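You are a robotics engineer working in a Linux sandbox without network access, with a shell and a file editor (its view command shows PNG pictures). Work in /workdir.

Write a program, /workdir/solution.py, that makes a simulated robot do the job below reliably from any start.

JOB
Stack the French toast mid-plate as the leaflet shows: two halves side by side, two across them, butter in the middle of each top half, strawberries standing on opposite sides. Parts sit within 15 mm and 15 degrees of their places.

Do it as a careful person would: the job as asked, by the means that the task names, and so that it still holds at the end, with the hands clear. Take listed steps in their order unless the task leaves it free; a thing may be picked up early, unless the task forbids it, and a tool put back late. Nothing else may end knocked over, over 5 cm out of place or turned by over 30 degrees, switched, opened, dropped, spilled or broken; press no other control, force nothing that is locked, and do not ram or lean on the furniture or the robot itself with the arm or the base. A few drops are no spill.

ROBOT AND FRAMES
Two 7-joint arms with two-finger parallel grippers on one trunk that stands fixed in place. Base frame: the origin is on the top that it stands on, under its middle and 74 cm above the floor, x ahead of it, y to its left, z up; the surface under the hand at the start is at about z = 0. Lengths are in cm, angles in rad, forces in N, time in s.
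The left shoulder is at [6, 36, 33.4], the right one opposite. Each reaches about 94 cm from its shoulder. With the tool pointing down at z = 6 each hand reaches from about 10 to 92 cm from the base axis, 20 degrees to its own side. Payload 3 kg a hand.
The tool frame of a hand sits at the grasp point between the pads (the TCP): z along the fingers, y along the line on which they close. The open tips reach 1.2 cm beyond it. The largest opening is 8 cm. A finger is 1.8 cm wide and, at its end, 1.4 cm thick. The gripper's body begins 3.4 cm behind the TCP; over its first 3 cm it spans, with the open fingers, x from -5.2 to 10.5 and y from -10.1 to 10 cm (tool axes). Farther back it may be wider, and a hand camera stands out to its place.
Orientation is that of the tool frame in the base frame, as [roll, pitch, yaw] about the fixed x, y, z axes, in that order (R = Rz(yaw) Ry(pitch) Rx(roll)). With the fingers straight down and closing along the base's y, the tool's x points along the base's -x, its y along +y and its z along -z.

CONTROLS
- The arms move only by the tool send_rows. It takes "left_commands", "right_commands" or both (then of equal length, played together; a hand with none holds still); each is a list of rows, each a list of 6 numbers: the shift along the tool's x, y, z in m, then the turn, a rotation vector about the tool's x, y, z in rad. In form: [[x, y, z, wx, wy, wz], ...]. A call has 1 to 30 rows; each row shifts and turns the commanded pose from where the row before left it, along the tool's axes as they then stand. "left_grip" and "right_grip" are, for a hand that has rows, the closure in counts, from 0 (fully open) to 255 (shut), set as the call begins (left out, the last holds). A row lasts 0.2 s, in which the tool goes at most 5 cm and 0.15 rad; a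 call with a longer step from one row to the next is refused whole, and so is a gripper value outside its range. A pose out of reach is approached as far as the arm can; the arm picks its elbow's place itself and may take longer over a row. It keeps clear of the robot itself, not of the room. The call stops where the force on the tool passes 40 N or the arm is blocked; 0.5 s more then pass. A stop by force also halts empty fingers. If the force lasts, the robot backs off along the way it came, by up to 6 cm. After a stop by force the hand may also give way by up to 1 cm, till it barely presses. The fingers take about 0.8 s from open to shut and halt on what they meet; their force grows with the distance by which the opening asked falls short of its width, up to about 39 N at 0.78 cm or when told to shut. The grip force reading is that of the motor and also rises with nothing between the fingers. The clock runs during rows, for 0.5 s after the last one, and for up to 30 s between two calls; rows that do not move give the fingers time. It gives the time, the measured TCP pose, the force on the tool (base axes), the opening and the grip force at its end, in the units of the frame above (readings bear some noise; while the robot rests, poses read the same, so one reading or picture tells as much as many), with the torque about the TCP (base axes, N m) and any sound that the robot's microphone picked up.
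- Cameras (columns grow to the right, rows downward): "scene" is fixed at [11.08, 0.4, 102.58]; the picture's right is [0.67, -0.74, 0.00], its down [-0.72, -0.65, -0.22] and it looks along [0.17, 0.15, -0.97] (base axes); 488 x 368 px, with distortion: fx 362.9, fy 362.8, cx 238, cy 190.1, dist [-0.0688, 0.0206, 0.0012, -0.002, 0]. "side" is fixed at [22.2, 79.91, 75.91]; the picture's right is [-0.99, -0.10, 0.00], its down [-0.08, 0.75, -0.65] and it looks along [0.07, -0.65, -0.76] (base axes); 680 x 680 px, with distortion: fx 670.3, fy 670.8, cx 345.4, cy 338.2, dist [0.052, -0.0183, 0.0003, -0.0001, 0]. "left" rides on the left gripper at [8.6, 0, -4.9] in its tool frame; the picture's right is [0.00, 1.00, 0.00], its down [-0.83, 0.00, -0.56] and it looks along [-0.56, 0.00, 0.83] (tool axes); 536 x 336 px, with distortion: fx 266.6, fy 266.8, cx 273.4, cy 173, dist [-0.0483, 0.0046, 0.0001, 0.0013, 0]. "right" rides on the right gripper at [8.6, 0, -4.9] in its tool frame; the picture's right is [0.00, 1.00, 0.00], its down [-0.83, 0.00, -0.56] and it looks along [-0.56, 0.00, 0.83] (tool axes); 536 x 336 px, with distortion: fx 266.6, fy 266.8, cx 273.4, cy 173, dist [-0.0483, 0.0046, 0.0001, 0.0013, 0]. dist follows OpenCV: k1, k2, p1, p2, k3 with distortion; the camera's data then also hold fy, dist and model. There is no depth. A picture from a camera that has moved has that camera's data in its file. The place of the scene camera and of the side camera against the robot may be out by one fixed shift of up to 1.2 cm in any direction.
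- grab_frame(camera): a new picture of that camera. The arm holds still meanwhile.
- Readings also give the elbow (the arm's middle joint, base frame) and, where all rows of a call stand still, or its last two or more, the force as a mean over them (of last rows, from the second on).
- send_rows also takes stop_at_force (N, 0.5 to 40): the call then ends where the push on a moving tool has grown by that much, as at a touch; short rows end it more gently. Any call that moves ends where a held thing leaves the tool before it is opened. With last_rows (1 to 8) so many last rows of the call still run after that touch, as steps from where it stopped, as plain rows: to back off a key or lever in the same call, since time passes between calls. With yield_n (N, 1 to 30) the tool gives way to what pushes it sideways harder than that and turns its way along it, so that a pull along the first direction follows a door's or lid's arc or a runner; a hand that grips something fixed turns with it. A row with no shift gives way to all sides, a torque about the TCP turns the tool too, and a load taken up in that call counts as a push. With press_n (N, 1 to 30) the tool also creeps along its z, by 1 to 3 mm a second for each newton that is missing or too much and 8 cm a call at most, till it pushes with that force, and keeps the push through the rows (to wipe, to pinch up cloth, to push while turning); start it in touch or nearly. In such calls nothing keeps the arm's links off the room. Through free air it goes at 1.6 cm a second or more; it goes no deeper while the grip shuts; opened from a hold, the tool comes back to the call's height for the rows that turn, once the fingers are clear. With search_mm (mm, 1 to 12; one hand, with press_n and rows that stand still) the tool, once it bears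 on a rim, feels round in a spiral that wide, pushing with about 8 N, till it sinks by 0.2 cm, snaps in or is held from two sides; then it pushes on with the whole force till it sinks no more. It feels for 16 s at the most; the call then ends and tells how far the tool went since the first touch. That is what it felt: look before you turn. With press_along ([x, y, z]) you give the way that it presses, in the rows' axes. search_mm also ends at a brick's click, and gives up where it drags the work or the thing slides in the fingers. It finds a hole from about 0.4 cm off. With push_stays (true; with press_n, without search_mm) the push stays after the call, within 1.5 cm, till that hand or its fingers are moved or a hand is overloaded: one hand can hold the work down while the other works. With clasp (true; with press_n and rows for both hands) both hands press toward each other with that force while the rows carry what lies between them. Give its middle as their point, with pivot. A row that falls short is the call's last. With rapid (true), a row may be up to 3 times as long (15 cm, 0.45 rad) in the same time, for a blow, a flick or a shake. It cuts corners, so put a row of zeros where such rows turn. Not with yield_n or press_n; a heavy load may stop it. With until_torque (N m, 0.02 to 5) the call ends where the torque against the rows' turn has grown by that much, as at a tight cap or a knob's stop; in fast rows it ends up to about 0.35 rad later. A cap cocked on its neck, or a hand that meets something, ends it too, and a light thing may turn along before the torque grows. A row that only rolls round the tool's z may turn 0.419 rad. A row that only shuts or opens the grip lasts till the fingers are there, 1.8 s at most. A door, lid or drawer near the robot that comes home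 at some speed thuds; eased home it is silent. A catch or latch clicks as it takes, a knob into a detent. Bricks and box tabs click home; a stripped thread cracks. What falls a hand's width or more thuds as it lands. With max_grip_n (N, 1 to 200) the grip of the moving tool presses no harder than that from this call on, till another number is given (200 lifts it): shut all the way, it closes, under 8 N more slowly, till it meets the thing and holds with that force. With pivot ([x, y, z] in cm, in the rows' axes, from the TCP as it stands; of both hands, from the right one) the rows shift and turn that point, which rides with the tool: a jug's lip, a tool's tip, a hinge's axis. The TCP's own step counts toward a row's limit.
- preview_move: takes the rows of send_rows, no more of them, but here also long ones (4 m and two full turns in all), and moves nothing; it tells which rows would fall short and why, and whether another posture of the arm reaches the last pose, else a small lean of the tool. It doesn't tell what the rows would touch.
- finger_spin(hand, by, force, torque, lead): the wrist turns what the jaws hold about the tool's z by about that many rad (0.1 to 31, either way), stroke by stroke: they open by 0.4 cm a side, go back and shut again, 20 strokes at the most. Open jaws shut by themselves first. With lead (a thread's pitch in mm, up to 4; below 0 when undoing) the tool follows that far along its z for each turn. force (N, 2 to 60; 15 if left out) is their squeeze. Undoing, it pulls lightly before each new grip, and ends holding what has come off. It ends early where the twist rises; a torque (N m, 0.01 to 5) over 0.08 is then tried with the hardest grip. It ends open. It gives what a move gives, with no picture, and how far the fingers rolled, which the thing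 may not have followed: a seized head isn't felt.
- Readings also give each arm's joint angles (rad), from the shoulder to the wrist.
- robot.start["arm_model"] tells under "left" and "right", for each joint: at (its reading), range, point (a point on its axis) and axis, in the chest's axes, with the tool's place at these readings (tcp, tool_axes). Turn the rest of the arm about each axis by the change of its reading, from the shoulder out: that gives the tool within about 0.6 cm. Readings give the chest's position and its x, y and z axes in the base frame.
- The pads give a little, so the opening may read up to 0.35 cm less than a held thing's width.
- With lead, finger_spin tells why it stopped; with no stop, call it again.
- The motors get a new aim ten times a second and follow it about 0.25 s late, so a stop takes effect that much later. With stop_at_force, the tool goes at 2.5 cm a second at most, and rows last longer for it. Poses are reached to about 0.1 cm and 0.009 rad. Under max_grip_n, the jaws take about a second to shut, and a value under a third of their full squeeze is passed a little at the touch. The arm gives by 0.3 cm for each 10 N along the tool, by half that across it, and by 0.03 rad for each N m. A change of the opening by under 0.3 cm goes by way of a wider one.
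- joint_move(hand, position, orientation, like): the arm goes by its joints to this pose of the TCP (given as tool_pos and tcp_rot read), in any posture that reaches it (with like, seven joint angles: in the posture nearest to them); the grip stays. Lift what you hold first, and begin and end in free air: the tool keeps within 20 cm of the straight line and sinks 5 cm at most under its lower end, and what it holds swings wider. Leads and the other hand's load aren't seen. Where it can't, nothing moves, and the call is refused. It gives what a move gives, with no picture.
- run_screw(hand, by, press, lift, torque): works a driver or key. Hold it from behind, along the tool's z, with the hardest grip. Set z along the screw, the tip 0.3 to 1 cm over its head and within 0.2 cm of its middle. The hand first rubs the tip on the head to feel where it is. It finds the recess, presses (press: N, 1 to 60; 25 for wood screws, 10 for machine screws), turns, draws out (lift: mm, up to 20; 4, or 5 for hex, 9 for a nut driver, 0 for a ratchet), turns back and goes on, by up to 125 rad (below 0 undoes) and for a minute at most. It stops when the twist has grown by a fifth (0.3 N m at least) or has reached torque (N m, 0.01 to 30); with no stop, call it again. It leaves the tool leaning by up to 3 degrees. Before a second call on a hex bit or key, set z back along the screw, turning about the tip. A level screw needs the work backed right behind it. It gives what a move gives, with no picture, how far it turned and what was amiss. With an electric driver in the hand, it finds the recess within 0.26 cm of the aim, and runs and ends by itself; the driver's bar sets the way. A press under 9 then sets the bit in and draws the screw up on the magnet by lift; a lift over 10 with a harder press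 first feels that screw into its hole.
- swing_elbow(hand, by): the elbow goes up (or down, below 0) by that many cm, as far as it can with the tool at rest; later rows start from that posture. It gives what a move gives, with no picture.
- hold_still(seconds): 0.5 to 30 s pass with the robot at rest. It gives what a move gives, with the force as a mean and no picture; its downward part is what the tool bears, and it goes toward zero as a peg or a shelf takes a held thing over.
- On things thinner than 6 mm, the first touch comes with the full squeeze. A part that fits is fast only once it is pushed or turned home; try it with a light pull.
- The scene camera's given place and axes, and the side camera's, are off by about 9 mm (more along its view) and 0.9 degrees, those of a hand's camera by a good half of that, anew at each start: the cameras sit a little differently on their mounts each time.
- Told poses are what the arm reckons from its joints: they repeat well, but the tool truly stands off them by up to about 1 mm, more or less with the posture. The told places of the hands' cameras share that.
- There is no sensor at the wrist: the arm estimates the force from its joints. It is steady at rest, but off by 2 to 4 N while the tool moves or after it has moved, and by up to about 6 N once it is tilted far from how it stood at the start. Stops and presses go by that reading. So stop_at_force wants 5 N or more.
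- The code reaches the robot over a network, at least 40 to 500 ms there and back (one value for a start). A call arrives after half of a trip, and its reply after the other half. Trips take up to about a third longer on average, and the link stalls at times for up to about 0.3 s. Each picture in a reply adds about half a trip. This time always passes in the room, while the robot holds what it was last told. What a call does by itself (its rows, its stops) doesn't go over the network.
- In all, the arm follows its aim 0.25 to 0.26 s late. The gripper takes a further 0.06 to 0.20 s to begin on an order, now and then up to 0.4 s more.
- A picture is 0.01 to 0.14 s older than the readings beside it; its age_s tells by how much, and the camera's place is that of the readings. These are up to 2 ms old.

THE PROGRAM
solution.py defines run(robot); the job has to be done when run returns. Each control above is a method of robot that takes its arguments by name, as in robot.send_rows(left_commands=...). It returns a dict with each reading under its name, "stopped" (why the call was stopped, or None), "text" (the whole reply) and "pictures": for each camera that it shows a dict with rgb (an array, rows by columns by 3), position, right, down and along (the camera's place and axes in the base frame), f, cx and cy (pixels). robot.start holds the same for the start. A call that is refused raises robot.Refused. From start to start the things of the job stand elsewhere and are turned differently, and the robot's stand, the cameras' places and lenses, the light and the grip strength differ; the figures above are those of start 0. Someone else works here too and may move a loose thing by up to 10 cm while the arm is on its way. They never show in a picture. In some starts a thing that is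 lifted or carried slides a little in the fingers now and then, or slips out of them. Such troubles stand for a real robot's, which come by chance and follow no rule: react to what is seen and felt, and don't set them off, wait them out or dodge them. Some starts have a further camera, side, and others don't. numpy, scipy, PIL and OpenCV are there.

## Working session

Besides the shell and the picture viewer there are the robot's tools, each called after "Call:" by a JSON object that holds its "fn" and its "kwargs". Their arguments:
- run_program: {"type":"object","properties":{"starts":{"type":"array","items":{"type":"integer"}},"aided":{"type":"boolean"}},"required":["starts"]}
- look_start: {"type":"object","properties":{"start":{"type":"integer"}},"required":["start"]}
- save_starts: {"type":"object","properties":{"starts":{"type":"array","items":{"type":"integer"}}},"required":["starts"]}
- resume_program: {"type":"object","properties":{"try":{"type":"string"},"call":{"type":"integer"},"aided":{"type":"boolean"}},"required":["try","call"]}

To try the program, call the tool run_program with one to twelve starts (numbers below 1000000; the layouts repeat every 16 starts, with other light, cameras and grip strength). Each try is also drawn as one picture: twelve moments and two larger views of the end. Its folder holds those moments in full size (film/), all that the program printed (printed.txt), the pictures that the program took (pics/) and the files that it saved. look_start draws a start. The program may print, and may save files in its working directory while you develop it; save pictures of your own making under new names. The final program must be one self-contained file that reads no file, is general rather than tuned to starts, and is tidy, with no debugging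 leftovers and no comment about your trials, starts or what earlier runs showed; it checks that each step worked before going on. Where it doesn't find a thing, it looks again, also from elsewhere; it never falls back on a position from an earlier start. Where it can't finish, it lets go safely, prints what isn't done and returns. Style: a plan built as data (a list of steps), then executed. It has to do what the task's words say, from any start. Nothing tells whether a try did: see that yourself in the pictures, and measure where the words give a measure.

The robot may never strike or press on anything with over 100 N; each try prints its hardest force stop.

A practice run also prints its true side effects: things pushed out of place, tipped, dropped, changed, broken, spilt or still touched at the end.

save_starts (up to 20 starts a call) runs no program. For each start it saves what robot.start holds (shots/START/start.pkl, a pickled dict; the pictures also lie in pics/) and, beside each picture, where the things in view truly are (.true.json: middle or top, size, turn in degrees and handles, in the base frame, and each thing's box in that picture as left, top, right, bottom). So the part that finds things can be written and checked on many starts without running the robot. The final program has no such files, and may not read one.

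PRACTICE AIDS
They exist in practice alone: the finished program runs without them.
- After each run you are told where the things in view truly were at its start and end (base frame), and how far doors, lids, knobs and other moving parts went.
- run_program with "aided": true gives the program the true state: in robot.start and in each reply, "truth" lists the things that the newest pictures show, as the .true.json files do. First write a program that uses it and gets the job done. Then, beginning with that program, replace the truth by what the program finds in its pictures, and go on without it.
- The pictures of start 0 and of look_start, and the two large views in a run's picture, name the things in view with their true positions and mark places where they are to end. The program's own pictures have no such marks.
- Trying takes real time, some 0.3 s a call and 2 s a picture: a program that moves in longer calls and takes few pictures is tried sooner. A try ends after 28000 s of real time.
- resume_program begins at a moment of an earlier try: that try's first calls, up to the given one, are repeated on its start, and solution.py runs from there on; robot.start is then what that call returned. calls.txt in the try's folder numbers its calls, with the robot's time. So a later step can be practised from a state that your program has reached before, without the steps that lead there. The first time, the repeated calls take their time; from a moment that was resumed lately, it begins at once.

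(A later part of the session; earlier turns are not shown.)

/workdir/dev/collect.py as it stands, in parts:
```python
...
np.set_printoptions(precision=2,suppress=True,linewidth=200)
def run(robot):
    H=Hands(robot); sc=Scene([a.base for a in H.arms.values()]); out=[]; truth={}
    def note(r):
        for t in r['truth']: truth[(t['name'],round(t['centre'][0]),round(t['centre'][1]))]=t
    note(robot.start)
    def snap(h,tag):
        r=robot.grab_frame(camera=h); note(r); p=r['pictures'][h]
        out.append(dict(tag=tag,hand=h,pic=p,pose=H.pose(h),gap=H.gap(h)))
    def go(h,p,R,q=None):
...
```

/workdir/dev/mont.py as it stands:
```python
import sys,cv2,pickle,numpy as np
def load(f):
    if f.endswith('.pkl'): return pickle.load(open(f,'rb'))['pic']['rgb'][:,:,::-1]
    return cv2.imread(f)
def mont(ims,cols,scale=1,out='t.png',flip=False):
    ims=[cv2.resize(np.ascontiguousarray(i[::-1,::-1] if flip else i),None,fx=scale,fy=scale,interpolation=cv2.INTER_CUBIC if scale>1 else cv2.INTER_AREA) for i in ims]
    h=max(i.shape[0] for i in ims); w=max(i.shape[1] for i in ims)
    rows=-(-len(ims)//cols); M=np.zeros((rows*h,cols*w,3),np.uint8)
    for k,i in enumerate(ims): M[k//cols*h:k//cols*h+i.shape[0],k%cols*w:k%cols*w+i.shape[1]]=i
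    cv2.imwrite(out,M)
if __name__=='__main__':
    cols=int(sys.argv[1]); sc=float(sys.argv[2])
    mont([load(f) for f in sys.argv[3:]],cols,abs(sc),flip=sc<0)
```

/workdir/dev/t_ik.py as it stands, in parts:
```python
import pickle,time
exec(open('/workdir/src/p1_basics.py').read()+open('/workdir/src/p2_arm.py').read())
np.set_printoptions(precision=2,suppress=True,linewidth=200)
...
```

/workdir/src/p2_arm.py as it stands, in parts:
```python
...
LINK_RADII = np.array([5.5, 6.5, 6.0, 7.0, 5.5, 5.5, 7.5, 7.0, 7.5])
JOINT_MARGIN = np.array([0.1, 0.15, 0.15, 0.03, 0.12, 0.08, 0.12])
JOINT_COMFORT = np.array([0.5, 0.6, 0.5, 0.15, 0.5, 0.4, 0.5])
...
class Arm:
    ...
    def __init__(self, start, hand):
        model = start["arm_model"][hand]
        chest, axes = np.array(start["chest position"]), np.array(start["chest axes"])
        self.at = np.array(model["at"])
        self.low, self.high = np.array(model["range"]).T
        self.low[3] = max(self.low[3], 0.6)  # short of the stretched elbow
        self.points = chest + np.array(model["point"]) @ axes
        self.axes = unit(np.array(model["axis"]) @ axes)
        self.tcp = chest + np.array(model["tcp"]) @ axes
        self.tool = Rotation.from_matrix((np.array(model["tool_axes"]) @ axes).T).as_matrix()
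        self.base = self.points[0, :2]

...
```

```bash
cd /workdir; python3 - <<'E'
s=open('src/p2_arm.py').read()
s=s.replace("""        self.low, self.high = np.array(model["range"]).T
        self.low[3] = max(self.low[3], 0.6)  # short of the stretched elbow
""","""        self.low, self.high = np.clip(np.array(model["range"]).T, *PLAIN_JOINTS)
""")
s=s.replace("""JOINT_MARGIN =""","""# Postures with a stretched or far-swung elbow or a flipped wrist are left out.
PLAIN_JOINTS = np.array([[-2.6, -2, -1.7, 0.6, -2.0, -1, -4], [2.6, 2, 1.7, 4, 2.0, 4, 4]])
JOINT_MARGIN =""")
open('src/p2_arm.py','w').write(s)
E
cp dev/collect.py solution.py
```

```text
(no output)
```

Call:
{"fn": "run_program", "kwargs": {"starts": [13,1,3,4,6,9], "aided": true}}

```text
start 13: the program ran to its end; ended at 95 s after 65 calls; force stops 0; side effects: none; picture: runs/008_start13/film.png
truly, at the start (base frame, cm): breakfast plate middle [31.2, -16.2, 1.1], turned -94.0 degrees; french toast half middle [36.5, 20.7, 1.6], turned -133.0 degrees; french toast half middle [34.3, 7.1, 1.6], turned -134.0 degrees; butter piece middle [17.6, -49.3, 1.3], turned 98.0 degrees; hulled strawberry middle [22.7, -55.6, 1.3], turned 42.0 degrees; french toast half middle [19.4, 7.5, 1.1], turned -56.0 degrees; french toast half middle [42.2, 15.0, 1.6], turned -137.0 degrees; butter piece middle [15.6, -53.8, 0.8], turned 89.0 degrees; hulled strawberry middle [32.3, -34.8, 3.0], turned -49.0 degrees; serving leaflet middle [62.2, -6.0, 13.3], turned -92.0 degrees; teal t-shirt middle [13.9, -95.9, 3.3], its own corners (two of the hem, then the upper outer ends) [[18.4, -95.3, 0.3], [14.3, -94.6, 0.1], [9.2, -88.7, 0.1], [15.9, -106.1, 0.1]], the middle of its top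 edge [8.5, -97.3, 0.7], 21% lying open; large skillet middle [41.4, 19.9, 3.6], turned -135.0 degrees; folded yellow t-shirt middle [41.5, -95.5, 3.1], turned -89.0 degrees; folded yellow t-shirt middle [42.5, -95.0, 1.0], turned -91.0 degrees
truly, at the end (base frame, cm): breakfast plate middle [31.2, -16.2, 1.1], turned -94.0 degrees; french toast half middle [36.5, 20.7, 1.6], turned -133.0 degrees; french toast half middle [34.3, 7.1, 1.6], turned -134.0 degrees; butter piece middle [17.6, -49.3, 1.3], turned 98.0 degrees; hulled strawberry middle [22.7, -55.6, 1.3], turned 42.0 degrees; french toast half middle [19.4, 7.5, 1.1], turned -56.0 degrees; french toast half middle [42.2, 15.0, 1.6], turned -137.0 degrees; butter piece middle [15.6, -53.8, 0.8], turned 89.0 degrees; hulled strawberry middle [32.3, -34.8, 3.0], turned -49.0 degrees; striped towel middle [51.0, -62.3, 0.5], its own corners [[43.3, -48.0, 0.1], [42.4, -76.3, 0.1], [62.6, -76.4, 0.1], [60.4, -47.9, 0.1]], 48% lying open; garnish board middle [26.2, -43.0, 0.6], turned 0.0 degrees
rows right [-1.3  -0.64  0.47  2.6   0.29  1.15 -0.25] [-1.3  -0.64  0.47  2.59  0.3   1.15 -0.26]
rows left [-0.07 -0.71 -0.63  2.58 -0.42  1.2   0.36] [-0.09 -0.7  -0.62  2.58 -0.42  1.19  0.36]
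rows left [ 0.27 -0.66 -0.38  2.56 -0.22  1.66  0.05] [ 0.29 -0.67 -0.39  2.56 -0.23  1.66  0.06]
rows left [ 0.55 -0.42  0.02  2.42  0.23  1.51  0.51] [ 0.56 -0.42  0.01  2.42  0.23  1.51  0.51]
rows left [ 0.8   0.28  0.19  2.03 -0.07  0.84 -1.77] [ 0.79  0.28  0.21  2.03 -0.08  0.83 -1.76]
rows left [ 0.97  0.03  0.16  2.38 -0.    0.73  0.09] [ 1.01  0.03  0.13  2.38 -0.01  0.73  0.09]
swing left [ 0.85  0.48  0.35  1.75 -0.2   0.94 -3.25] [ 0.89  0.48  0.3   1.75 -0.17  0.94 -3.28]
rows left [ 0.58 -0.08  0.23  2.79 -0.    0.26 -3.04] [ 0.61 -0.08  0.19  2.78 -0.01  0.26 -3.03]
rows left [ 0.36 -0.06  0.45  2.65 -0.11  0.7  -0.5 ] [ 0.34 -0.06  0.46  2.64 -0.11  0.7  -0.5 ]
rows left [ 0.18 -0.24  0.3   2.83  0.14  0.71  0.01] [ 0.18 -0.23  0.31  2.83  0.14  0.72  0.01]
rows left [ 0.36 -0.26  0.09  2.93 -0.34  0.42 -1.69] [ 0.35 -0.26  0.1   2.93 -0.33  0.42 -1.7 ]
swing left [-0.76 -0.57 -0.02  2.6  -0.01  1.11  0.01] [-0.79 -0.57  0.01  2.6   0.    1.11 -0.  ]
rows right [-1.01 -0.69  0.58  2.53  0.11  1.58 -0.63] [-1.01 -0.69  0.58  2.53  0.11  1.58 -0.63]
swing right [ 0.45 -0.48  0.03  2.48  0.2   1.55  0.42] [ 0.47 -0.49  0.01  2.47  0.2   1.55  0.43]
rows right [ 0.84 -0.36 -0.4   2.78 -0.21  0.71 -2.16] [ 0.84 -0.36 -0.39  2.78 -0.21  0.71 -2.16]
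rows right [ 0.56 -0.49  0.12  2.82  0.05  1.07 -0.07] [ 0.57 -0.49  0.1   2.81  0.04  1.07 -0.07]
swing right [ 1.09 -0.27 -0.37  2.7  -0.15  0.7  -3.33] [ 1.08 -0.27 -0.35  2.7  -0.14  0.7  -3.34]
swing right [-0.98 -0.17 -0.1   2.88 -0.03  0.96  0.01] [-1.03 -0.17 -0.04  2.87 -0.02  0.96 -0.  ]
rows right [-1.03 -0.18 -0.16  2.89  0.09  0.94  0.14] [-1.04 -0.18 -0.16  2.89  0.09  0.95  0.13]
rows right [-0.77 -0.07  0.06  2.74 -0.21  0.98 -0.2 ] [-0.79 -0.07  0.07  2.74 -0.21  0.97 -0.2 ]
rows right [-1.06 -0.19 -0.13  2.9   0.53  0.83  0.48] [-1.01 -0.19 -0.19  2.9   0.51  0.84  0.49]
rows right [-0.33 -0.09  0.47  2.69 -0.08  1.05 -0.16] [-0.38 -0.1   0.52  2.69 -0.07  1.05 -0.17]
rows right [-0.55 -0.21  0.32  2.83  0.53  0.96  0.39] [-0.51 -0.21  0.27  2.84  0.52  0.96  0.39]
rows right [-0.83 -0.57  0.04  2.6   0.03  1.11 -0.02] [-0.83 -0.57  0.04  2.6   0.02  1.11 -0.02]

start 1: the program ran to its end; ended at 86 s after 67 calls; force stops 0; side effects: none; picture: runs/008_start1/film.png
truly, at the start (base frame, cm): breakfast plate middle [30.5, 4.1, 1.1], turned -94.0 degrees; french toast half middle [36.9, 40.9, 1.6], turned -136.0 degrees; french toast half middle [34.1, 27.5, 1.6], turned -136.0 degrees; butter piece middle [23.1, -13.0, 1.5], turned -176.0 degrees; hulled strawberry middle [32.3, -19.5, 3.0], turned 95.0 degrees; french toast half middle [28.7, 33.3, 1.6], turned -138.0 degrees; french toast half middle [42.3, 35.1, 1.6], turned -139.0 degrees; butter piece middle [15.0, -21.4, 0.8], turned -160.0 degrees; hulled strawberry middle [34.8, -29.6, 1.8], turned -118.0 degrees; serving leaflet middle [62.1, 16.9, 13.3], turned -90.0 degrees; orange napkin middle [52.0, -18.6, 0.7], its own corners [[38.8, -22.6, 0.1],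 [64.5, -23.5, 0.1], [65.1, -10.2, 0.1], [38.9, -12.8, 0.1]], 46% lying open; large skillet middle [41.7, 39.9, 3.6], turned -137.0 degrees; striped towel middle [50.9, -42.3, 0.5], its own corners [[43.3, -28.0, 0.1], [42.4, -56.3, 0.1], [62.6, -56.4, 0.1], [60.4, -27.9, 0.1]], 48% lying open; garnish board middle [26.2, -23.0, 0.6], turned 0.0 degrees
truly, at the end (base frame, cm): breakfast plate middle [30.5, 4.1, 1.1], turned -94.0 degrees; french toast half middle [36.9, 40.9, 1.6], turned -136.0 degrees; french toast half middle [34.1, 27.5, 1.6], turned -136.0 degrees; butter piece middle [23.1, -13.0, 1.5], turned -176.0 degrees; hulled strawberry middle [32.3, -19.5, 3.0], turned 95.0 degrees; french toast half middle [28.7, 33.3, 1.6], turned -138.0 degrees; french toast half middle [42.3, 35.1, 1.6], turned -139.0 degrees; butter piece middle [15.0, -21.4, 0.8], turned -160.0 degrees; hulled strawberry middle [34.8, -29.6, 1.8], turned -118.0 degrees; folded yellow t-shirt middle [41.5, -75.5, 3.1], turned -89.0 degrees; folded yellow t-shirt middle [42.5, -75.1, 1.0], turned -91.0 degrees; teal t-shirt middle [13.9, -75.9, 3.3], its own corners (two of the hem, then the upper outer ends) [[18.4, -75.3, 0.3], [14.3, -74.7, 0.1], [9.2, -68.7, 0.1], [15.8, -86.1, 0.1]], the middle of its top edge [8.5, -77.3, 0.7], 21% lying open; large skillet middle [41.7, 39.9, 3.6], turned -137.0 degrees; striped towel middle [50.9, -42.3, 0.5], its own corners [[43.3, -28.0, 0.1], [42.4, -56.3, 0.1], [62.6, -56.4, 0.1], [60.4, -27.9, 0.1]], 48% lying open
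rows right [-0.37 -0.61 -0.38  2.6  -0.24  1.13  0.2 ] [-0.36 -0.62 -0.39  2.6  -0.25  1.14  0.21]
rows left [-0.42 -0.61 -0.34  2.6  -0.21  1.13  0.18] [-0.41 -0.6  -0.34  2.6  -0.21  1.13  0.18]
rows left [-0.08 -0.62 -0.07  2.57 -0.11  1.62 -0.12] [-0.07 -0.62 -0.08  2.56 -0.1   1.63 -0.11]
rows left [ 0.19 -0.45  0.34  2.42  0.33  1.55  0.39] [ 0.18 -0.45  0.34  2.42  0.34  1.56  0.39]
rows left [ 0.53 -0.31  0.2   2.76  0.09  0.69 -1.45] [ 0.52 -0.32  0.2   2.76  0.1   0.7  -1.45]
rows left [ 0.47 -0.55  0.66  2.87  0.46  0.78  0.37] [ 0.46 -0.55  0.67  2.87  0.48  0.79  0.35]
swing left [ 0.75 -0.01  0.18  2.43  0.01  0.72 -3.26] [ 0.91 -0.01  0.03  2.43  0.    0.72 -3.25]
swing left [ 0.24 -0.2   0.06  2.78 -0.01  0.91 -0.04] [ 0.29 -0.2   0.01  2.78 -0.02  0.91 -0.03]
rows left [ 0.15 -0.27  0.01  2.87  0.37  0.81  0.56] [ 0.15 -0.27  0.01  2.87  0.37  0.81  0.57]
rows left [ 0.   -0.32 -0.18  2.92 -0.13  0.72 -0.06] [-0.03 -0.32 -0.14  2.92 -0.11  0.71 -0.07]
rows left [-0.1  -0.26 -0.22  2.86  0.39  0.73  0.78] [-0.09 -0.26 -0.22  2.87  0.38  0.73  0.78]
rows left [-0.37 -0.61 -0.38  2.59 -0.23  1.13  0.2 ] [-0.36 -0.61 -0.38  2.6  -0.24  1.14  0.21]
rows right [-0.09 -0.57 -0.21  2.53 -0.22  1.61 -0.21] [-0.09 -0.58 -0.21  2.53 -0.22  1.61 -0.2 ]
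rows right [ 0.2  -0.5   0.25  2.47  0.28  1.57  0.33] [ 0.2  -0.5   0.25  2.47  0.28  1.57  0.33]
swing right [ 0.86  0.13  0.07  2.24 -0.02  0.77 -2.55] [ 0.92  0.13  0.01  2.25 -0.    0.77 -2.56]
rows right [ 0.85 -0.29  0.17  2.73  0.08  0.7  -0.09] [ 0.84 -0.29  0.19  2.73  0.08  0.69 -0.09]
rows right [ 0.74 -0.08  0.46  2.5   0.06  0.72  1.51] [ 0.75 -0.08  0.45  2.5   0.05  0.71  1.51]
rows right [ 0.75 -0.23  0.21  2.89  0.04  0.73 -0.12] [ 0.76 -0.23  0.2   2.89  0.03  0.74 -0.12]
rows right [ 0.58 -0.13  0.06  2.83  0.6   0.85  0.49] [ 0.59 -0.13  0.04  2.83  0.6   0.85  0.49]
swing right [ 0.74 -0.25 -0.2   2.92 -0.11  0.46 -3.19] [ 0.7  -0.25 -0.14  2.93 -0.08  0.46 -3.21]
swing right [ 0.53 -0.21  0.01  2.81  0.07  0.79  0.13] [ 0.59 -0.21 -0.05  2.81  0.05  0.79  0.15]
rows right [ 0.35 -0.21 -0.14  2.86 -0.08  0.75 -0.06] [ 0.36 -0.21 -0.14  2.86 -0.09  0.75 -0.05]
rows right [ 0.31 -0.26 -0.19  2.92  0.23  0.67  0.63] [ 0.28 -0.25 -0.15  2.92  0.25  0.67  0.62]
rows right [-0.25 -0.64 -0.48  2.59 -0.31  1.16  0.26] [-0.24 -0.65 -0.49  2.59 -0.32  1.16  0.27]

start 3: the program ran to its end; ended at 102 s after 71 calls; force stops 0; side effects: none; picture: runs/008_start3/film.png
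truly, at the start (base frame, cm): breakfast plate middle [30.0, 11.2, 1.1], turned -92.0 degrees; french toast half middle [36.5, 50.7, 1.6], turned -133.0 degrees; french toast half middle [34.3, 37.1, 1.6], turned -134.0 degrees; butter piece middle [13.1, -1.9, 0.8], turned -33.0 degrees; hulled strawberry middle [15.2, -15.2, 1.8], turned 122.0 degrees; french toast half middle [28.6, 42.8, 1.6], turned -136.0 degrees; french toast half middle [42.2, 45.0, 1.6], turned -137.0 degrees; butter piece middle [18.5, -8.7, 1.7], turned -131.0 degrees; hulled strawberry middle [24.1, -25.4, 1.3], turned -147.0 degrees; orange napkin middle [52.0, -8.6, 0.7], its own corners [[38.8, -12.5, 0.1], [64.5, -13.5, 0.1], [65.1, -0.2, 0.1], [38.9, -2.7, 0.1]], 46% lying open; large skillet middle [41.3, 49.9, 3.6], turned -135.0 degrees; serving leaflet middle [62.3, 24.5, 13.3], turned -89.0 degrees; striped towel middle [50.9, -32.3, 0.5], its own corners [[43.3, -18.0, 0.1], [42.4, -46.3, 0.1], [62.6, -46.4, 0.1], [60.4, -17.9, 0.1]], 48% lying open; garnish board middle [26.2, -13.0, 0.6], turned 0.0 degrees
truly, at the end (base frame, cm): breakfast plate middle [30.0, 11.2, 1.1], turned -92.0 degrees; french toast half middle [36.5, 50.7, 1.6], turned -133.0 degrees; french toast half middle [34.3, 37.1, 1.6], turned -134.0 degrees; butter piece middle [13.1, -1.9, 0.8], turned -33.0 degrees; hulled strawberry middle [15.2, -15.2, 1.8], turned 122.0 degrees; french toast half middle [28.6, 42.8, 1.6], turned -136.0 degrees; french toast half middle [42.2, 45.0, 1.6], turned -137.0 degrees; butter piece middle [18.5, -8.7, 1.7], turned -131.0 degrees; hulled strawberry middle [24.1, -25.4, 1.3], turned -147.0 degrees; folded yellow t-shirt middle [41.5, -65.5, 3.1], turned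 -89.0 degrees; folded yellow t-shirt middle [42.5, -65.0, 1.0], turned -91.0 degrees; teal t-shirt middle [13.9, -65.9, 3.3], its own corners (two of the hem, then the upper outer ends) [[18.4, -65.3, 0.3], [14.3, -64.6, 0.1], [9.2, -58.7, 0.1], [15.8, -76.1, 0.1]], the middle of its top edge [8.5, -67.3, 0.7], 21% lying open; large skillet middle [41.3, 49.9, 3.6], turned -135.0 degrees
.58  2.59 -0.38  1.18  0.33]
rows left [-0.64 -0.57 -0.13  2.6  -0.08  1.11  0.07] [-0.65 -0.57 -0.12  2.6  -0.07  1.11  0.06]
rows left [-0.31 -0.62  0.12  2.56 -0.03  1.62 -0.22] [-0.3  -0.62  0.11  2.56 -0.03  1.62 -0.22]
rows left [-0.06 -0.49  0.55  2.4   0.41  1.6   0.31] [-0.07 -0.5   0.56  2.41  0.41  1.6   0.3 ]
rows left [ 0.38 -0.29  0.24  2.73  0.11  0.7  -2.27] [ 0.36 -0.3   0.26  2.74  0.12  0.7  -2.27]
swing left [ 0.82 -0.42  0.25  2.85  0.15  0.71  1.62] [ 0.85 -0.42  0.21  2.85  0.13  0.71  1.64]
swing left [ 1.04 -0.18 -0.2   2.62 -0.05  0.69 -3.29] [ 1.   -0.17 -0.15  2.62 -0.04  0.7  -3.31]
swing left [ 0.04 -0.24 -0.02  2.83 -0.14  0.9  -0.22] [ 0.01 -0.24  0.02  2.83 -0.14  0.89 -0.22]
rows left [-0.1  -0.31 -0.09  2.91  0.33  0.8   0.6 ] [-0.1  -0.31 -0.09  2.91  0.33  0.8   0.6 ]
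rows left [-0.24 -0.24 -0.22  2.83 -0.1   0.72 -0.02] [-0.24 -0.24 -0.22  2.84 -0.11  0.71 -0.02]
rows left [-0.4  -0.26 -0.02  2.93  0.38  0.42  1.68] [-0.4  -0.26 -0.03  2.93  0.38  0.42  1.68]
rows left [-0.41 -0.6  -0.35  2.6  -0.21  1.13  0.18] [-0.4  -0.61 -0.35  2.6  -0.22  1.13  0.19]
rows right [ 0.16 -0.62 -0.42  2.52 -0.3   1.64 -0.09] [ 0.16 -0.62 -0.42  2.52 -0.3   1.65 -0.09]
rows right [ 0.45 -0.48  0.02  2.48  0.2   1.54  0.43] [ 0.46 -0.49  0.02  2.47  0.2   1.55  0.43]
rows right [ 0.78 -0.1   0.27  2.53  0.04  0.71 -0.37] [ 0.79 -0.1   0.26  2.53  0.04  0.71 -0.38]
rows right [ 0.71  0.36  0.41  1.95 -0.18  0.87 -2.98] [ 0.7   0.35  0.41  1.96 -0.18  0.87 -2.97]
swing right [ 1.16  0.1   0.1   2.28 -0.02  0.76  1.61] [ 1.18  0.1   0.07  2.28 -0.01  0.76  1.61]
swing right [ 1.32 -0.11 -0.03  2.87 -0.01  0.38 -1.84] [ 1.3  -0.11 -0.01  2.87 -0.    0.38 -1.84]
swing right [ 1.24 -0.07  0.07  2.77  0.36  0.64  0.64] [ 1.39 -0.08 -0.09  2.77  0.35  0.63  0.65]
rows right [ 1.24 -0.19 -0.12  2.85  0.    0.74  0.07] [ 1.16 -0.19 -0.03  2.85  0.02  0.75  0.06]
rows right [ 1.28 -0.24 -0.07  2.91 -0.35  0.67 -0.58] [ 1.31 -0.23 -0.1   2.91 -0.36  0.67 -0.57]
rows right [ 1.31 -0.17  0.04  2.84 -0.23  0.97 -0.21] [ 1.32 -0.17  0.03  2.84 -0.23  0.97 -0.22]
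rows right [ 1.11 -0.2  -0.23  2.88  0.28  0.93  0.34] [ 1.08 -0.2  -0.19  2.88  0.29  0.94  0.33]
rows right [ 0.85 -0.18 -0.41  2.85 -0.01  0.98  0.13] [ 0.87 -0.18 -0.42  2.85 -0.02  0.97  0.13]
rows right [ 0.95 -0.19 -0.26  2.88 -0.27  0.97 -0.13] [ 0.97 -0.2  -0.28  2.88 -0.27  0.97 -0.13]
swing right [-0.77 -0.57 -0.02  2.6  -0.01  1.11  0.01] [-0.79 -0.57  0.01  2.6   0.    1.11 -0.  ]

start 4: the program ran to its end; ended at 94 s after 66 calls; force stops 0; side effects: none; picture: runs/008_start4/film.png
truly, at the start (base frame, cm): breakfast plate middle [27.1, 5.5, 1.1], turned -98.0 degrees; french toast half middle [36.5, 40.7, 1.6], turned -133.0 degrees; french toast half middle [34.3, 27.1, 1.6], turned -134.0 degrees; butter piece middle [35.1, -25.0, 0.8], turned -135.0 degrees; hulled strawberry middle [13.6, -21.7, 1.8], turned 14.0 degrees; french toast half middle [28.6, 32.8, 1.6], turned -136.0 degrees; french toast half middle [42.2, 35.0, 1.6], turned -137.0 degrees; butter piece middle [29.5, -12.2, 0.8], turned -177.0 degrees; hulled strawberry middle [16.1, -18.6, 1.3], turned 87.0 degrees; orange napkin middle [52.0, -18.6, 0.7], its own corners [[38.8, -22.5, 0.1], [64.5, -23.5, 0.1], [65.1, -10.2, 0.1], [38.9, -12.7, 0.1]], 46% lying open; large skillet middle [41.3, 39.9, 3.6], turned -135.0 degrees; serving leaflet middle [62.4, 14.2, 13.3], turned -93.0 degrees; striped towel middle [50.9, -42.3, 0.5], its own corners [[43.3, -28.0, 0.1], [42.4, -56.3, 0.1], [62.6, -56.4, 0.1], [60.4, -27.9, 0.1]], 48% lying open; garnish board middle [26.2, -23.0, 0.6], turned 0.0 degrees
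truly, at the end (base frame, cm): breakfast plate middle [27.1, 5.5, 1.1], turned -98.0 degrees; french toast half middle [36.5, 40.7, 1.6], turned -133.0 degrees; french toast half middle [34.3, 27.1, 1.6], turned -134.0 degrees; butter piece middle [35.1, -25.0, 0.8], turned -135.0 degrees; hulled strawberry middle [13.6, -21.7, 1.8], turned 14.0 degrees; french toast half middle [28.6, 32.8, 1.6], turned -136.0 degrees; french toast half middle [42.2, 35.0, 1.6], turned -137.0 degrees; butter piece middle [29.5, -12.2, 0.8], turned -177.0 degrees; hulled strawberry middle [16.1, -18.6, 1.3], turned 87.0 degrees; folded yellow t-shirt middle [41.5, -75.5, 3.1], turned -89.0 degrees; folded yellow t-shirt middle [42.5, -75.0, 1.0], turned -91.0 degrees; teal t-shirt middle [13.9, -75.9, 3.3], its own corners (two of the hem, then the upper outer ends) [[18.4, -75.3, 0.3], [14.3, -74.6, 0.1], [9.2, -68.7, 0.1], [15.8, -86.1, 0.1]], the middle of its top edge [8.5, -77.3, 0.7], 21% lying open; large skillet middle [41.3, 39.9, 3.6], turned -135.0 degrees; striped towel middle [50.9, -42.3, 0.5], its own corners [[43.3, -28.0, 0.1], [42.4, -56.3, 0.1], [62.6, -56.4, 0.1], [60.4, -27.9, 0.1]], 48% lying open
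rows right [-0.27 -0.64 -0.47  2.59 -0.3   1.16  0.26] [-0.25 -0.64 -0.48  2.59 -0.31  1.15  0.26]
rows left [-0.46 -0.59 -0.3   2.6  -0.19  1.12  0.16] [-0.45 -0.6  -0.3   2.6  -0.19  1.12  0.16]
rows left [-0.11 -0.62 -0.05  2.56 -0.09  1.62 -0.13] [-0.11 -0.61 -0.05  2.56 -0.09  1.63 -0.13]
rows left [ 0.15 -0.45  0.37  2.41  0.34  1.56  0.38] [ 0.14 -0.45  0.38  2.41  0.35  1.56  0.38]
rows left [ 0.58 -0.44  0.2   2.86  0.12  0.71 -1.44] [ 0.56 -0.44  0.21  2.86  0.14  0.71 -1.44]
swing left [ 1.12 -0.38  0.08  2.82  0.04  0.7   1.51] [ 1.16 -0.38  0.03  2.82  0.02  0.7   1.52]
swing left [ 0.85 -0.1   0.07  2.54  0.01  0.7  -2.93] [ 0.79 -0.1   0.13  2.54  0.02  0.71 -2.94]
swing left [ 0.3  -0.19  0.01  2.77 -0.01  0.91 -0.03] [ 0.27 -0.19  0.05  2.77 -0.01  0.91 -0.03]
rows left [ 0.2  -0.26 -0.04  2.87  0.36  0.8   0.58] [ 0.21 -0.27 -0.04  2.87  0.35  0.8   0.59]
rows left [ 0.01 -0.33 -0.19  2.93 -0.13  0.72 -0.06] [ 0.01 -0.33 -0.19  2.93 -0.14  0.72 -0.05]
rows left [-0.09 -0.27 -0.22  2.88  0.38  0.72  0.79] [-0.09 -0.27 -0.23  2.88  0.38  0.73  0.79]
rows left [-0.37 -0.61 -0.38  2.6  -0.24  1.13  0.2 ] [-0.36 -0.61 -0.39  2.6  -0.24  1.14  0.21]
rows right [ 0.03 -0.59 -0.31  2.52 -0.26  1.62 -0.15] [ 0.02 -0.59 -0.31  2.52 -0.25  1.63 -0.16]
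rows right [ 0.33 -0.49  0.13  2.47  0.24  1.56  0.38] [ 0.32 -0.49  0.14  2.47  0.24  1.56  0.38]
rows right [ 0.73 -0.17  0.22  2.61  0.05  0.7  -1.19] [ 0.74 -0.17  0.21  2.61  0.05  0.7  -1.2 ]
rows right [ 0.64 -0.18  0.64  2.58  0.16  0.7   1.16] [ 0.65 -0.18  0.63  2.58  0.16  0.71  1.15]
swing right [ 1.04  0.16  0.05  2.21 -0.01  0.78 -3.09] [ 1.07  0.16  0.02  2.21 -0.    0.78 -3.09]
rows right [ 0.6  -0.16 -0.28  2.92 -0.12  0.38 -3.06] [ 0.63 -0.16 -0.31  2.92 -0.14  0.38 -3.04]
swing right [ 0.26 -0.13  0.07  2.82  0.14  0.71  0.21] [ 0.29 -0.14  0.04  2.82  0.14  0.71  0.21]
swing right [ 0.71 -0.12  0.03  2.88  0.    0.39 -2.4 ] [ 0.73 -0.12  0.01  2.88  0.    0.38 -2.41]
rows right [ 0.53 -0.07  0.26  2.74  0.06  0.73  0.04] [ 0.54 -0.07  0.25  2.74  0.06  0.73  0.04]
rows right [ 0.68 -0.2   0.39  2.88  0.09  0.98 -0.07] [ 0.69 -0.2   0.39  2.88  0.09  0.98 -0.07]
rows right [ 0.62 -0.21  0.33  2.89  0.22  0.98  0.05] [ 0.62 -0.21  0.33  2.89  0.21  0.98  0.06]
swing right [-0.77 -0.57 -0.02  2.6  -0.01  1.11  0.01] [-0.79 -0.57  0.01  2.6   0.    1.11 -0.  ]

start 6: the program ran to its end; ended at 117 s after 74 calls; force stops 0; side effects: none; picture: runs/008_start6/film.png
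truly, at the start (base frame, cm): breakfast plate middle [32.0, -1.5, 1.1], turned -90.0 degrees; french toast half middle [36.5, 35.7, 1.6], turned -133.0 degrees; french toast half middle [34.3, 22.1, 1.6], turned -134.0 degrees; butter piece middle [32.2, -39.5, 1.3], turned -174.0 degrees; hulled strawberry middle [35.8, -20.0, 1.8], turned 100.0 degrees; french toast half middle [28.6, 27.8, 1.6], turned -136.0 degrees; french toast half middle [42.2, 30.0, 1.6], turned -137.0 degrees; butter piece middle [27.7, -17.3, 0.8], turned -88.0 degrees; hulled strawberry middle [34.8, -31.2, 1.8], turned -106.0 degrees; orange napkin middle [52.0, -23.6, 0.7], its own corners [[38.8, -27.5, 0.1], [64.5, -28.5, 0.1], [65.1, -15.2, 0.1], [38.9, -17.7, 0.1]], 46% lying open; serving leaflet middle [62.4, 7.5, 13.3], turned -90.0 degrees; striped towel middle [50.9, -47.3, 0.5], its own corners [[43.3, -33.0, 0.1], [42.4, -61.3, 0.1], [62.6, -61.4, 0.1], [60.4, -32.9, 0.1]], 48% lying open; large skillet middle [41.3, 34.9, 3.6], turned -135.0 degrees; garnish board middle [26.2, -28.0, 0.6], turned 0.0 degrees
truly, at the end (base frame, cm): breakfast plate middle [32.0, -1.5, 1.1], turned -90.0 degrees; french toast half middle [36.5, 35.7, 1.6], turned -133.0 degrees; french toast half middle [34.3, 22.1, 1.6], turned -134.0 degrees; butter piece middle [32.2, -39.5, 1.3], turned -174.0 degrees; hulled strawberry middle [35.8, -20.0, 1.8], turned 100.0 degrees; french toast half middle [28.6, 27.8, 1.6], turned -136.0 degrees; french toast half middle [42.2, 30.0, 1.6], turned -137.0 degrees; butter piece middle [27.7, -17.3, 0.8], turned -88.0 degrees; hulled strawberry middle [34.8, -31.2, 1.8], turned -106.0 degrees; folded yellow t-shirt middle [41.5, -80.5, 3.1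], turned -89.0 degrees; folded yellow t-shirt middle [42.5, -80.0, 1.0], turned -91.0 degrees; teal t-shirt middle [13.9, -80.9, 3.3], its own corners (two of the hem, then the upper outer ends) [[18.4, -80.3, 0.3], [14.3, -79.6, 0.1], [9.2, -73.7, 0.1], [15.8, -91.1, 0.1]], the middle of its top edge [8.5, -82.3, 0.7], 21% lying open; striped towel middle [50.9, -47.3, 0.5], its own corners [[43.3, -33.0, 0.1], [42.4, -61.3, 0.1], [62.6, -61.4, 0.1], [60.4, -32.9, 0.1]], 48% lying open; large skillet middle [41.3, 34.9, 3.6], turned -135.0 degrees
 -0.39  2.6  -0.25  1.14  0.21]
rows left [-0.37 -0.61 -0.38  2.6  -0.23  1.13  0.2 ] [-0.35 -0.61 -0.39  2.6  -0.25  1.14  0.21]
rows left [-0.01 -0.62 -0.14  2.57 -0.12  1.63 -0.08] [-0.02 -0.62 -0.13  2.56 -0.12  1.63 -0.09]
rows left [ 0.26 -0.44  0.28  2.42  0.31  1.55  0.41] [ 0.26 -0.44  0.28  2.42  0.31  1.55  0.41]
rows left [ 0.53 -0.35  0.45  2.76  0.24  0.72 -0.27] [ 0.52 -0.35  0.46  2.76  0.24  0.71 -0.27]
rows left [ 0.58  0.1   0.29  2.28 -0.04  0.76 -2.59] [ 0.59  0.1   0.28  2.28 -0.04  0.76 -2.59]
swing left [ 1.14 -0.12  0.01  2.56 -0.    0.71  1.49] [ 1.15 -0.12 -0.    2.56 -0.    0.7   1.49]
rows left [ 0.87 -0.34 -0.48  2.91 -0.2   0.73  0.24] [ 0.88 -0.34 -0.48  2.9  -0.21  0.73  0.25]
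rows left [ 1.01 -0.27 -0.44  2.85 -0.62  0.8  -0.65] [ 1.02 -0.27 -0.45  2.85 -0.63  0.79 -0.65]
rows left [ 0.71 -0.22 -0.68  2.75 -0.29  0.93 -0.06] [ 0.71 -0.22 -0.68  2.75 -0.29  0.93 -0.06]
rows left [ 0.43 -0.38 -0.66  2.94  0.17  0.64  1.08] [ 0.44 -0.38 -0.67  2.94  0.16  0.63  1.08]
rows left [ 0.04 -0.76 -0.72  2.57 -0.5   1.24  0.44] [ 0.02 -0.76 -0.71  2.58 -0.5   1.23  0.43]
rows right [-0.07 -0.58 -0.22  2.53 -0.22  1.62 -0.19] [-0.09 -0.58 -0.21  2.53 -0.22  1.61 -0.2 ]
rows right [ 0.22 -0.5   0.23  2.47  0.27  1.57  0.35] [ 0.22 -0.5   0.23  2.47  0.27  1.57  0.34]
rows right [ 0.26 -0.3   0.89  2.63  0.34  0.74  1.22] [ 0.25 -0.3   0.89  2.63  0.36  0.73  1.2 ]
rows right [ 0.5  -0.31  0.28  2.75  0.13  0.7  -1.08] [ 0.49 -0.32  0.3   2.75  0.14  0.7  -1.08]
rows right [ 0.62  0.04  0.22  2.36 -0.02  0.74 -2.64] [ 0.63  0.04  0.21  2.36 -0.01  0.74 -2.65]
swing right [ 0.08 -0.03 -0.28  2.69  0.08  1.    0.1 ] [-0.09 -0.03 -0.11  2.69  0.09  1.    0.09]
rows right [ 0.25 -0.16 -0.08  2.86 -0.55  0.87 -0.43] [ 0.25 -0.16 -0.09  2.86 -0.55  0.87 -0.43]
rows right [ 0.57 -0.2   0.16  2.89  0.05  0.72 -0.02] [ 0.58 -0.2   0.15  2.89  0.05  0.71 -0.03]
rows right [ 0.41 -0.14 -0.01  2.87  0.68  0.79  0.54] [ 0.43 -0.14 -0.02  2.87  0.68  0.79  0.53]
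swing right [ 0.51 -0.13 -0.05  2.85 -0.02  0.42 -2.67] [ 0.43 -0.13  0.03  2.85  0.01  0.42 -2.69]
swing right [ 0.48 -0.2   0.1   2.92  0.05  0.42  1.59] [ 0.56 -0.19  0.01  2.92  0.01  0.41  1.61]
rows right [ 0.51 -0.23 -0.35  2.87 -0.18  0.76 -0.03] [ 0.48 -0.23 -0.32  2.87 -0.17  0.76 -0.03]
rows right [ 0.44 -0.27 -0.39  2.93  0.12  0.66  0.66] [ 0.41 -0.27 -0.36  2.93  0.14  0.66  0.65]
rows right [-0.13 -0.68 -0.59  2.58 -0.39  1.18  0.33] [-0.11 -0.69 -0.6   2.59 -0.4   1.19  0.35]

start 9: the program ran to its end; ended at 89 s after 62 calls; force stops 0; side effects: none; picture: runs/008_start9/film.png
truly, at the start (base frame, cm): breakfast plate middle [32.2, 0.3, 1.1], turned -87.0 degrees; french toast half middle [36.5, 35.7, 1.6], turned -134.0 degrees; french toast half middle [34.3, 22.1, 1.6], turned -134.0 degrees; butter piece middle [16.6, -32.7, 1.3], turned -92.0 degrees; hulled strawberry middle [21.9, -27.6, 3.0], turned 75.0 degrees; french toast half middle [28.6, 27.8, 1.6], turned -136.0 degrees; french toast half middle [42.2, 30.0, 1.6], turned -137.0 degrees; butter piece middle [32.5, -26.1, 2.0], turned 85.0 degrees; hulled strawberry middle [13.5, -7.1, 1.8], turned 53.0 degrees; serving leaflet middle [62.3, 8.2, 13.3], turned -92.0 degrees; large skillet middle [41.4, 34.9, 3.6], turned -135.0 degrees; orange napkin middle [52.0, -23.6, 0.7], its own corners [[38.8, -27.6, 0.1], [64.5, -28.5, 0.1], [65.1, -15.2, 0.1], [38.9, -17.8, 0.1]], 46% lying open
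truly, at the end (base frame, cm): breakfast plate middle [32.2, 0.3, 1.1], turned -87.0 degrees; french toast half middle [36.5, 35.7, 1.6], turned -134.0 degrees; french toast half middle [34.3, 22.1, 1.6], turned -134.0 degrees; butter piece middle [16.6, -32.7, 1.3], turned -92.0 degrees; hulled strawberry middle [21.9, -27.6, 3.0], turned 75.0 degrees; french toast half middle [28.6, 27.8, 1.6], turned -136.0 degrees; french toast half middle [42.2, 30.0, 1.6], turned -137.0 degrees; butter piece middle [32.5, -26.1, 2.0], turned 85.0 degrees; hulled strawberry middle [13.5, -7.1, 1.8], turned 53.0 degrees; folded yellow t-shirt middle [41.5, -80.5, 3.1], turned -89.0 degrees; folded yellow t-shirt middle [42.5, -80.1, 1.0], turned -91.0 degrees; teal t-shirt middle [13.9, -80.9, 3.3], its own corners (two of the hem, then the upper outer ends) [[18.4, -80.3, 0.3], [14.3, -79.7, 0.1], [9.2, -73.7, 0.1], [15.8, -91.1, 0.1]], the middle of its top edge [8.5, -82.3, 0.7], 21% lying open; striped towel middle [50.9, -47.3, 0.5], its own corners [[43.3, -33.0, 0.1], [42.4, -61.3, 0.1], [62.6, -61.4, 0.1], [60.4, -32.9, 0.1]], 48% lying open; large skillet middle [41.4, 34.9, 3.6], turned -135.0 degrees
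rows right [-0.22 -0.66 -0.51  2.59 -0.33  1.16  0.28] [-0.22 -0.65 -0.51  2.59 -0.33  1.16  0.28]
rows left [-0.41 -0.6  -0.35  2.6  -0.21  1.13  0.18] [-0.4  -0.61 -0.35  2.6  -0.22  1.13  0.19]
rows left [-0.07 -0.62 -0.09  2.57 -0.11  1.63 -0.11] [-0.06 -0.62 -0.09  2.56 -0.11  1.63 -0.11]
rows left [ 0.2  -0.45  0.33  2.42  0.33  1.55  0.4 ] [ 0.19 -0.45  0.33  2.42  0.33  1.56  0.39]
rows left [ 0.4  -0.4   0.71  2.75  0.39  0.74  0.43] [ 0.39 -0.4   0.72  2.75  0.39  0.74  0.42]
rows left [ 0.48 -0.2   0.28  2.64  0.08  0.7  -1.41] [ 0.47 -0.2   0.29  2.64  0.09  0.7  -1.4 ]
rows left [ 0.58  0.1   0.32  2.29 -0.04  0.75 -2.91] [ 0.6   0.1   0.3   2.29 -0.04  0.75 -2.91]
swing left [ 0.44 -0.31  0.02  2.91  0.04  0.71  0.07] [ 0.46 -0.31 -0.01  2.91  0.02  0.71  0.09]
rows left [ 0.53 -0.25  0.07  2.87 -0.45  0.73 -0.78] [ 0.54 -0.25  0.07  2.87 -0.46  0.73 -0.77]
rows left [ 0.2  -0.17 -0.15  2.75 -0.15  0.91 -0.17] [ 0.21 -0.18 -0.16  2.76 -0.16  0.9  -0.17]
rows left [ 0.08 -0.32 -0.24  2.93  0.41  0.67  0.91] [ 0.05 -0.31 -0.21  2.93  0.44  0.68  0.89]
rows left [-0.29 -0.62 -0.44  2.59 -0.28  1.15  0.24] [-0.28 -0.64 -0.46  2.59 -0.29  1.15  0.25]
rows right [ 0.08 -0.6  -0.35  2.52 -0.27  1.63 -0.13] [ 0.07 -0.6  -0.35  2.52 -0.27  1.63 -0.13]
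rows right [ 0.38 -0.48  0.09  2.47  0.23  1.56  0.4 ] [ 0.37 -0.49  0.09  2.47  0.23  1.55  0.4 ]
rows right [ 0.64 -0.37  0.39  2.79  0.21  0.71  0.15] [ 0.64 -0.37  0.39  2.78  0.21  0.71  0.15]
swing right [ 0.88  0.11  0.02  2.27  0.    0.76 -2.93] [ 0.95  0.11 -0.04  2.28  0.01  0.76 -2.94]
rows right [ 0.79 -0.1  -0.02  2.54 -0.    0.7  -1.68] [ 0.82 -0.1  -0.05  2.54 -0.01  0.7  -1.67]
rows right [ 0.44 -0.25 -0.09  2.9  -0.03  0.75  0.03] [ 0.4  -0.25 -0.05  2.9  -0.02  0.76  0.02]
rows right [ 0.29 -0.2  -0.26  2.89  0.59  0.8   0.61] [ 0.3  -0.2  -0.27  2.89  0.58  0.8   0.6 ]
rows right [ 0.98 -0.21  0.34  2.85  0.19  0.75  0.09] [ 0.96 -0.21  0.36  2.85  0.2   0.76  0.08]
swing right [ 1.38 -0.23  0.    2.89 -0.27  0.7  -0.48] [ 1.43 -0.23 -0.04  2.89 -0.28  0.7  -0.47]
swing right [-0.77 -0.57 -0.02  2.6  -0.    1.11  0.01] [-0.79 -0.57  0.01  2.6   0.    1.11 -0.  ]
```

```bash
cd /workdir; sed -i "s/^def run(robot):/def print(*a): open('log.txt','a').write(' '.join(map(str,a))+'\\\\n')\ndef run(robot):/" dev/collect.py; cp dev/collect.py solution.py; python3 - <<'E'
import pickle,sys; sys.path.insert(0,'dev')
from mont import mont
ims=[]
for s in (13,1,3,4,6,9):
    d=pickle.load(open(f'runs/008_start{s}/data.pkl','rb'))
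    ims+=[v['pic']['rgb'][:,:,::-1] for v in d['views'] if v['tag']=='survey']
mont(ims,4,0.9,flip=True)
E
```

```text
(no output)
```

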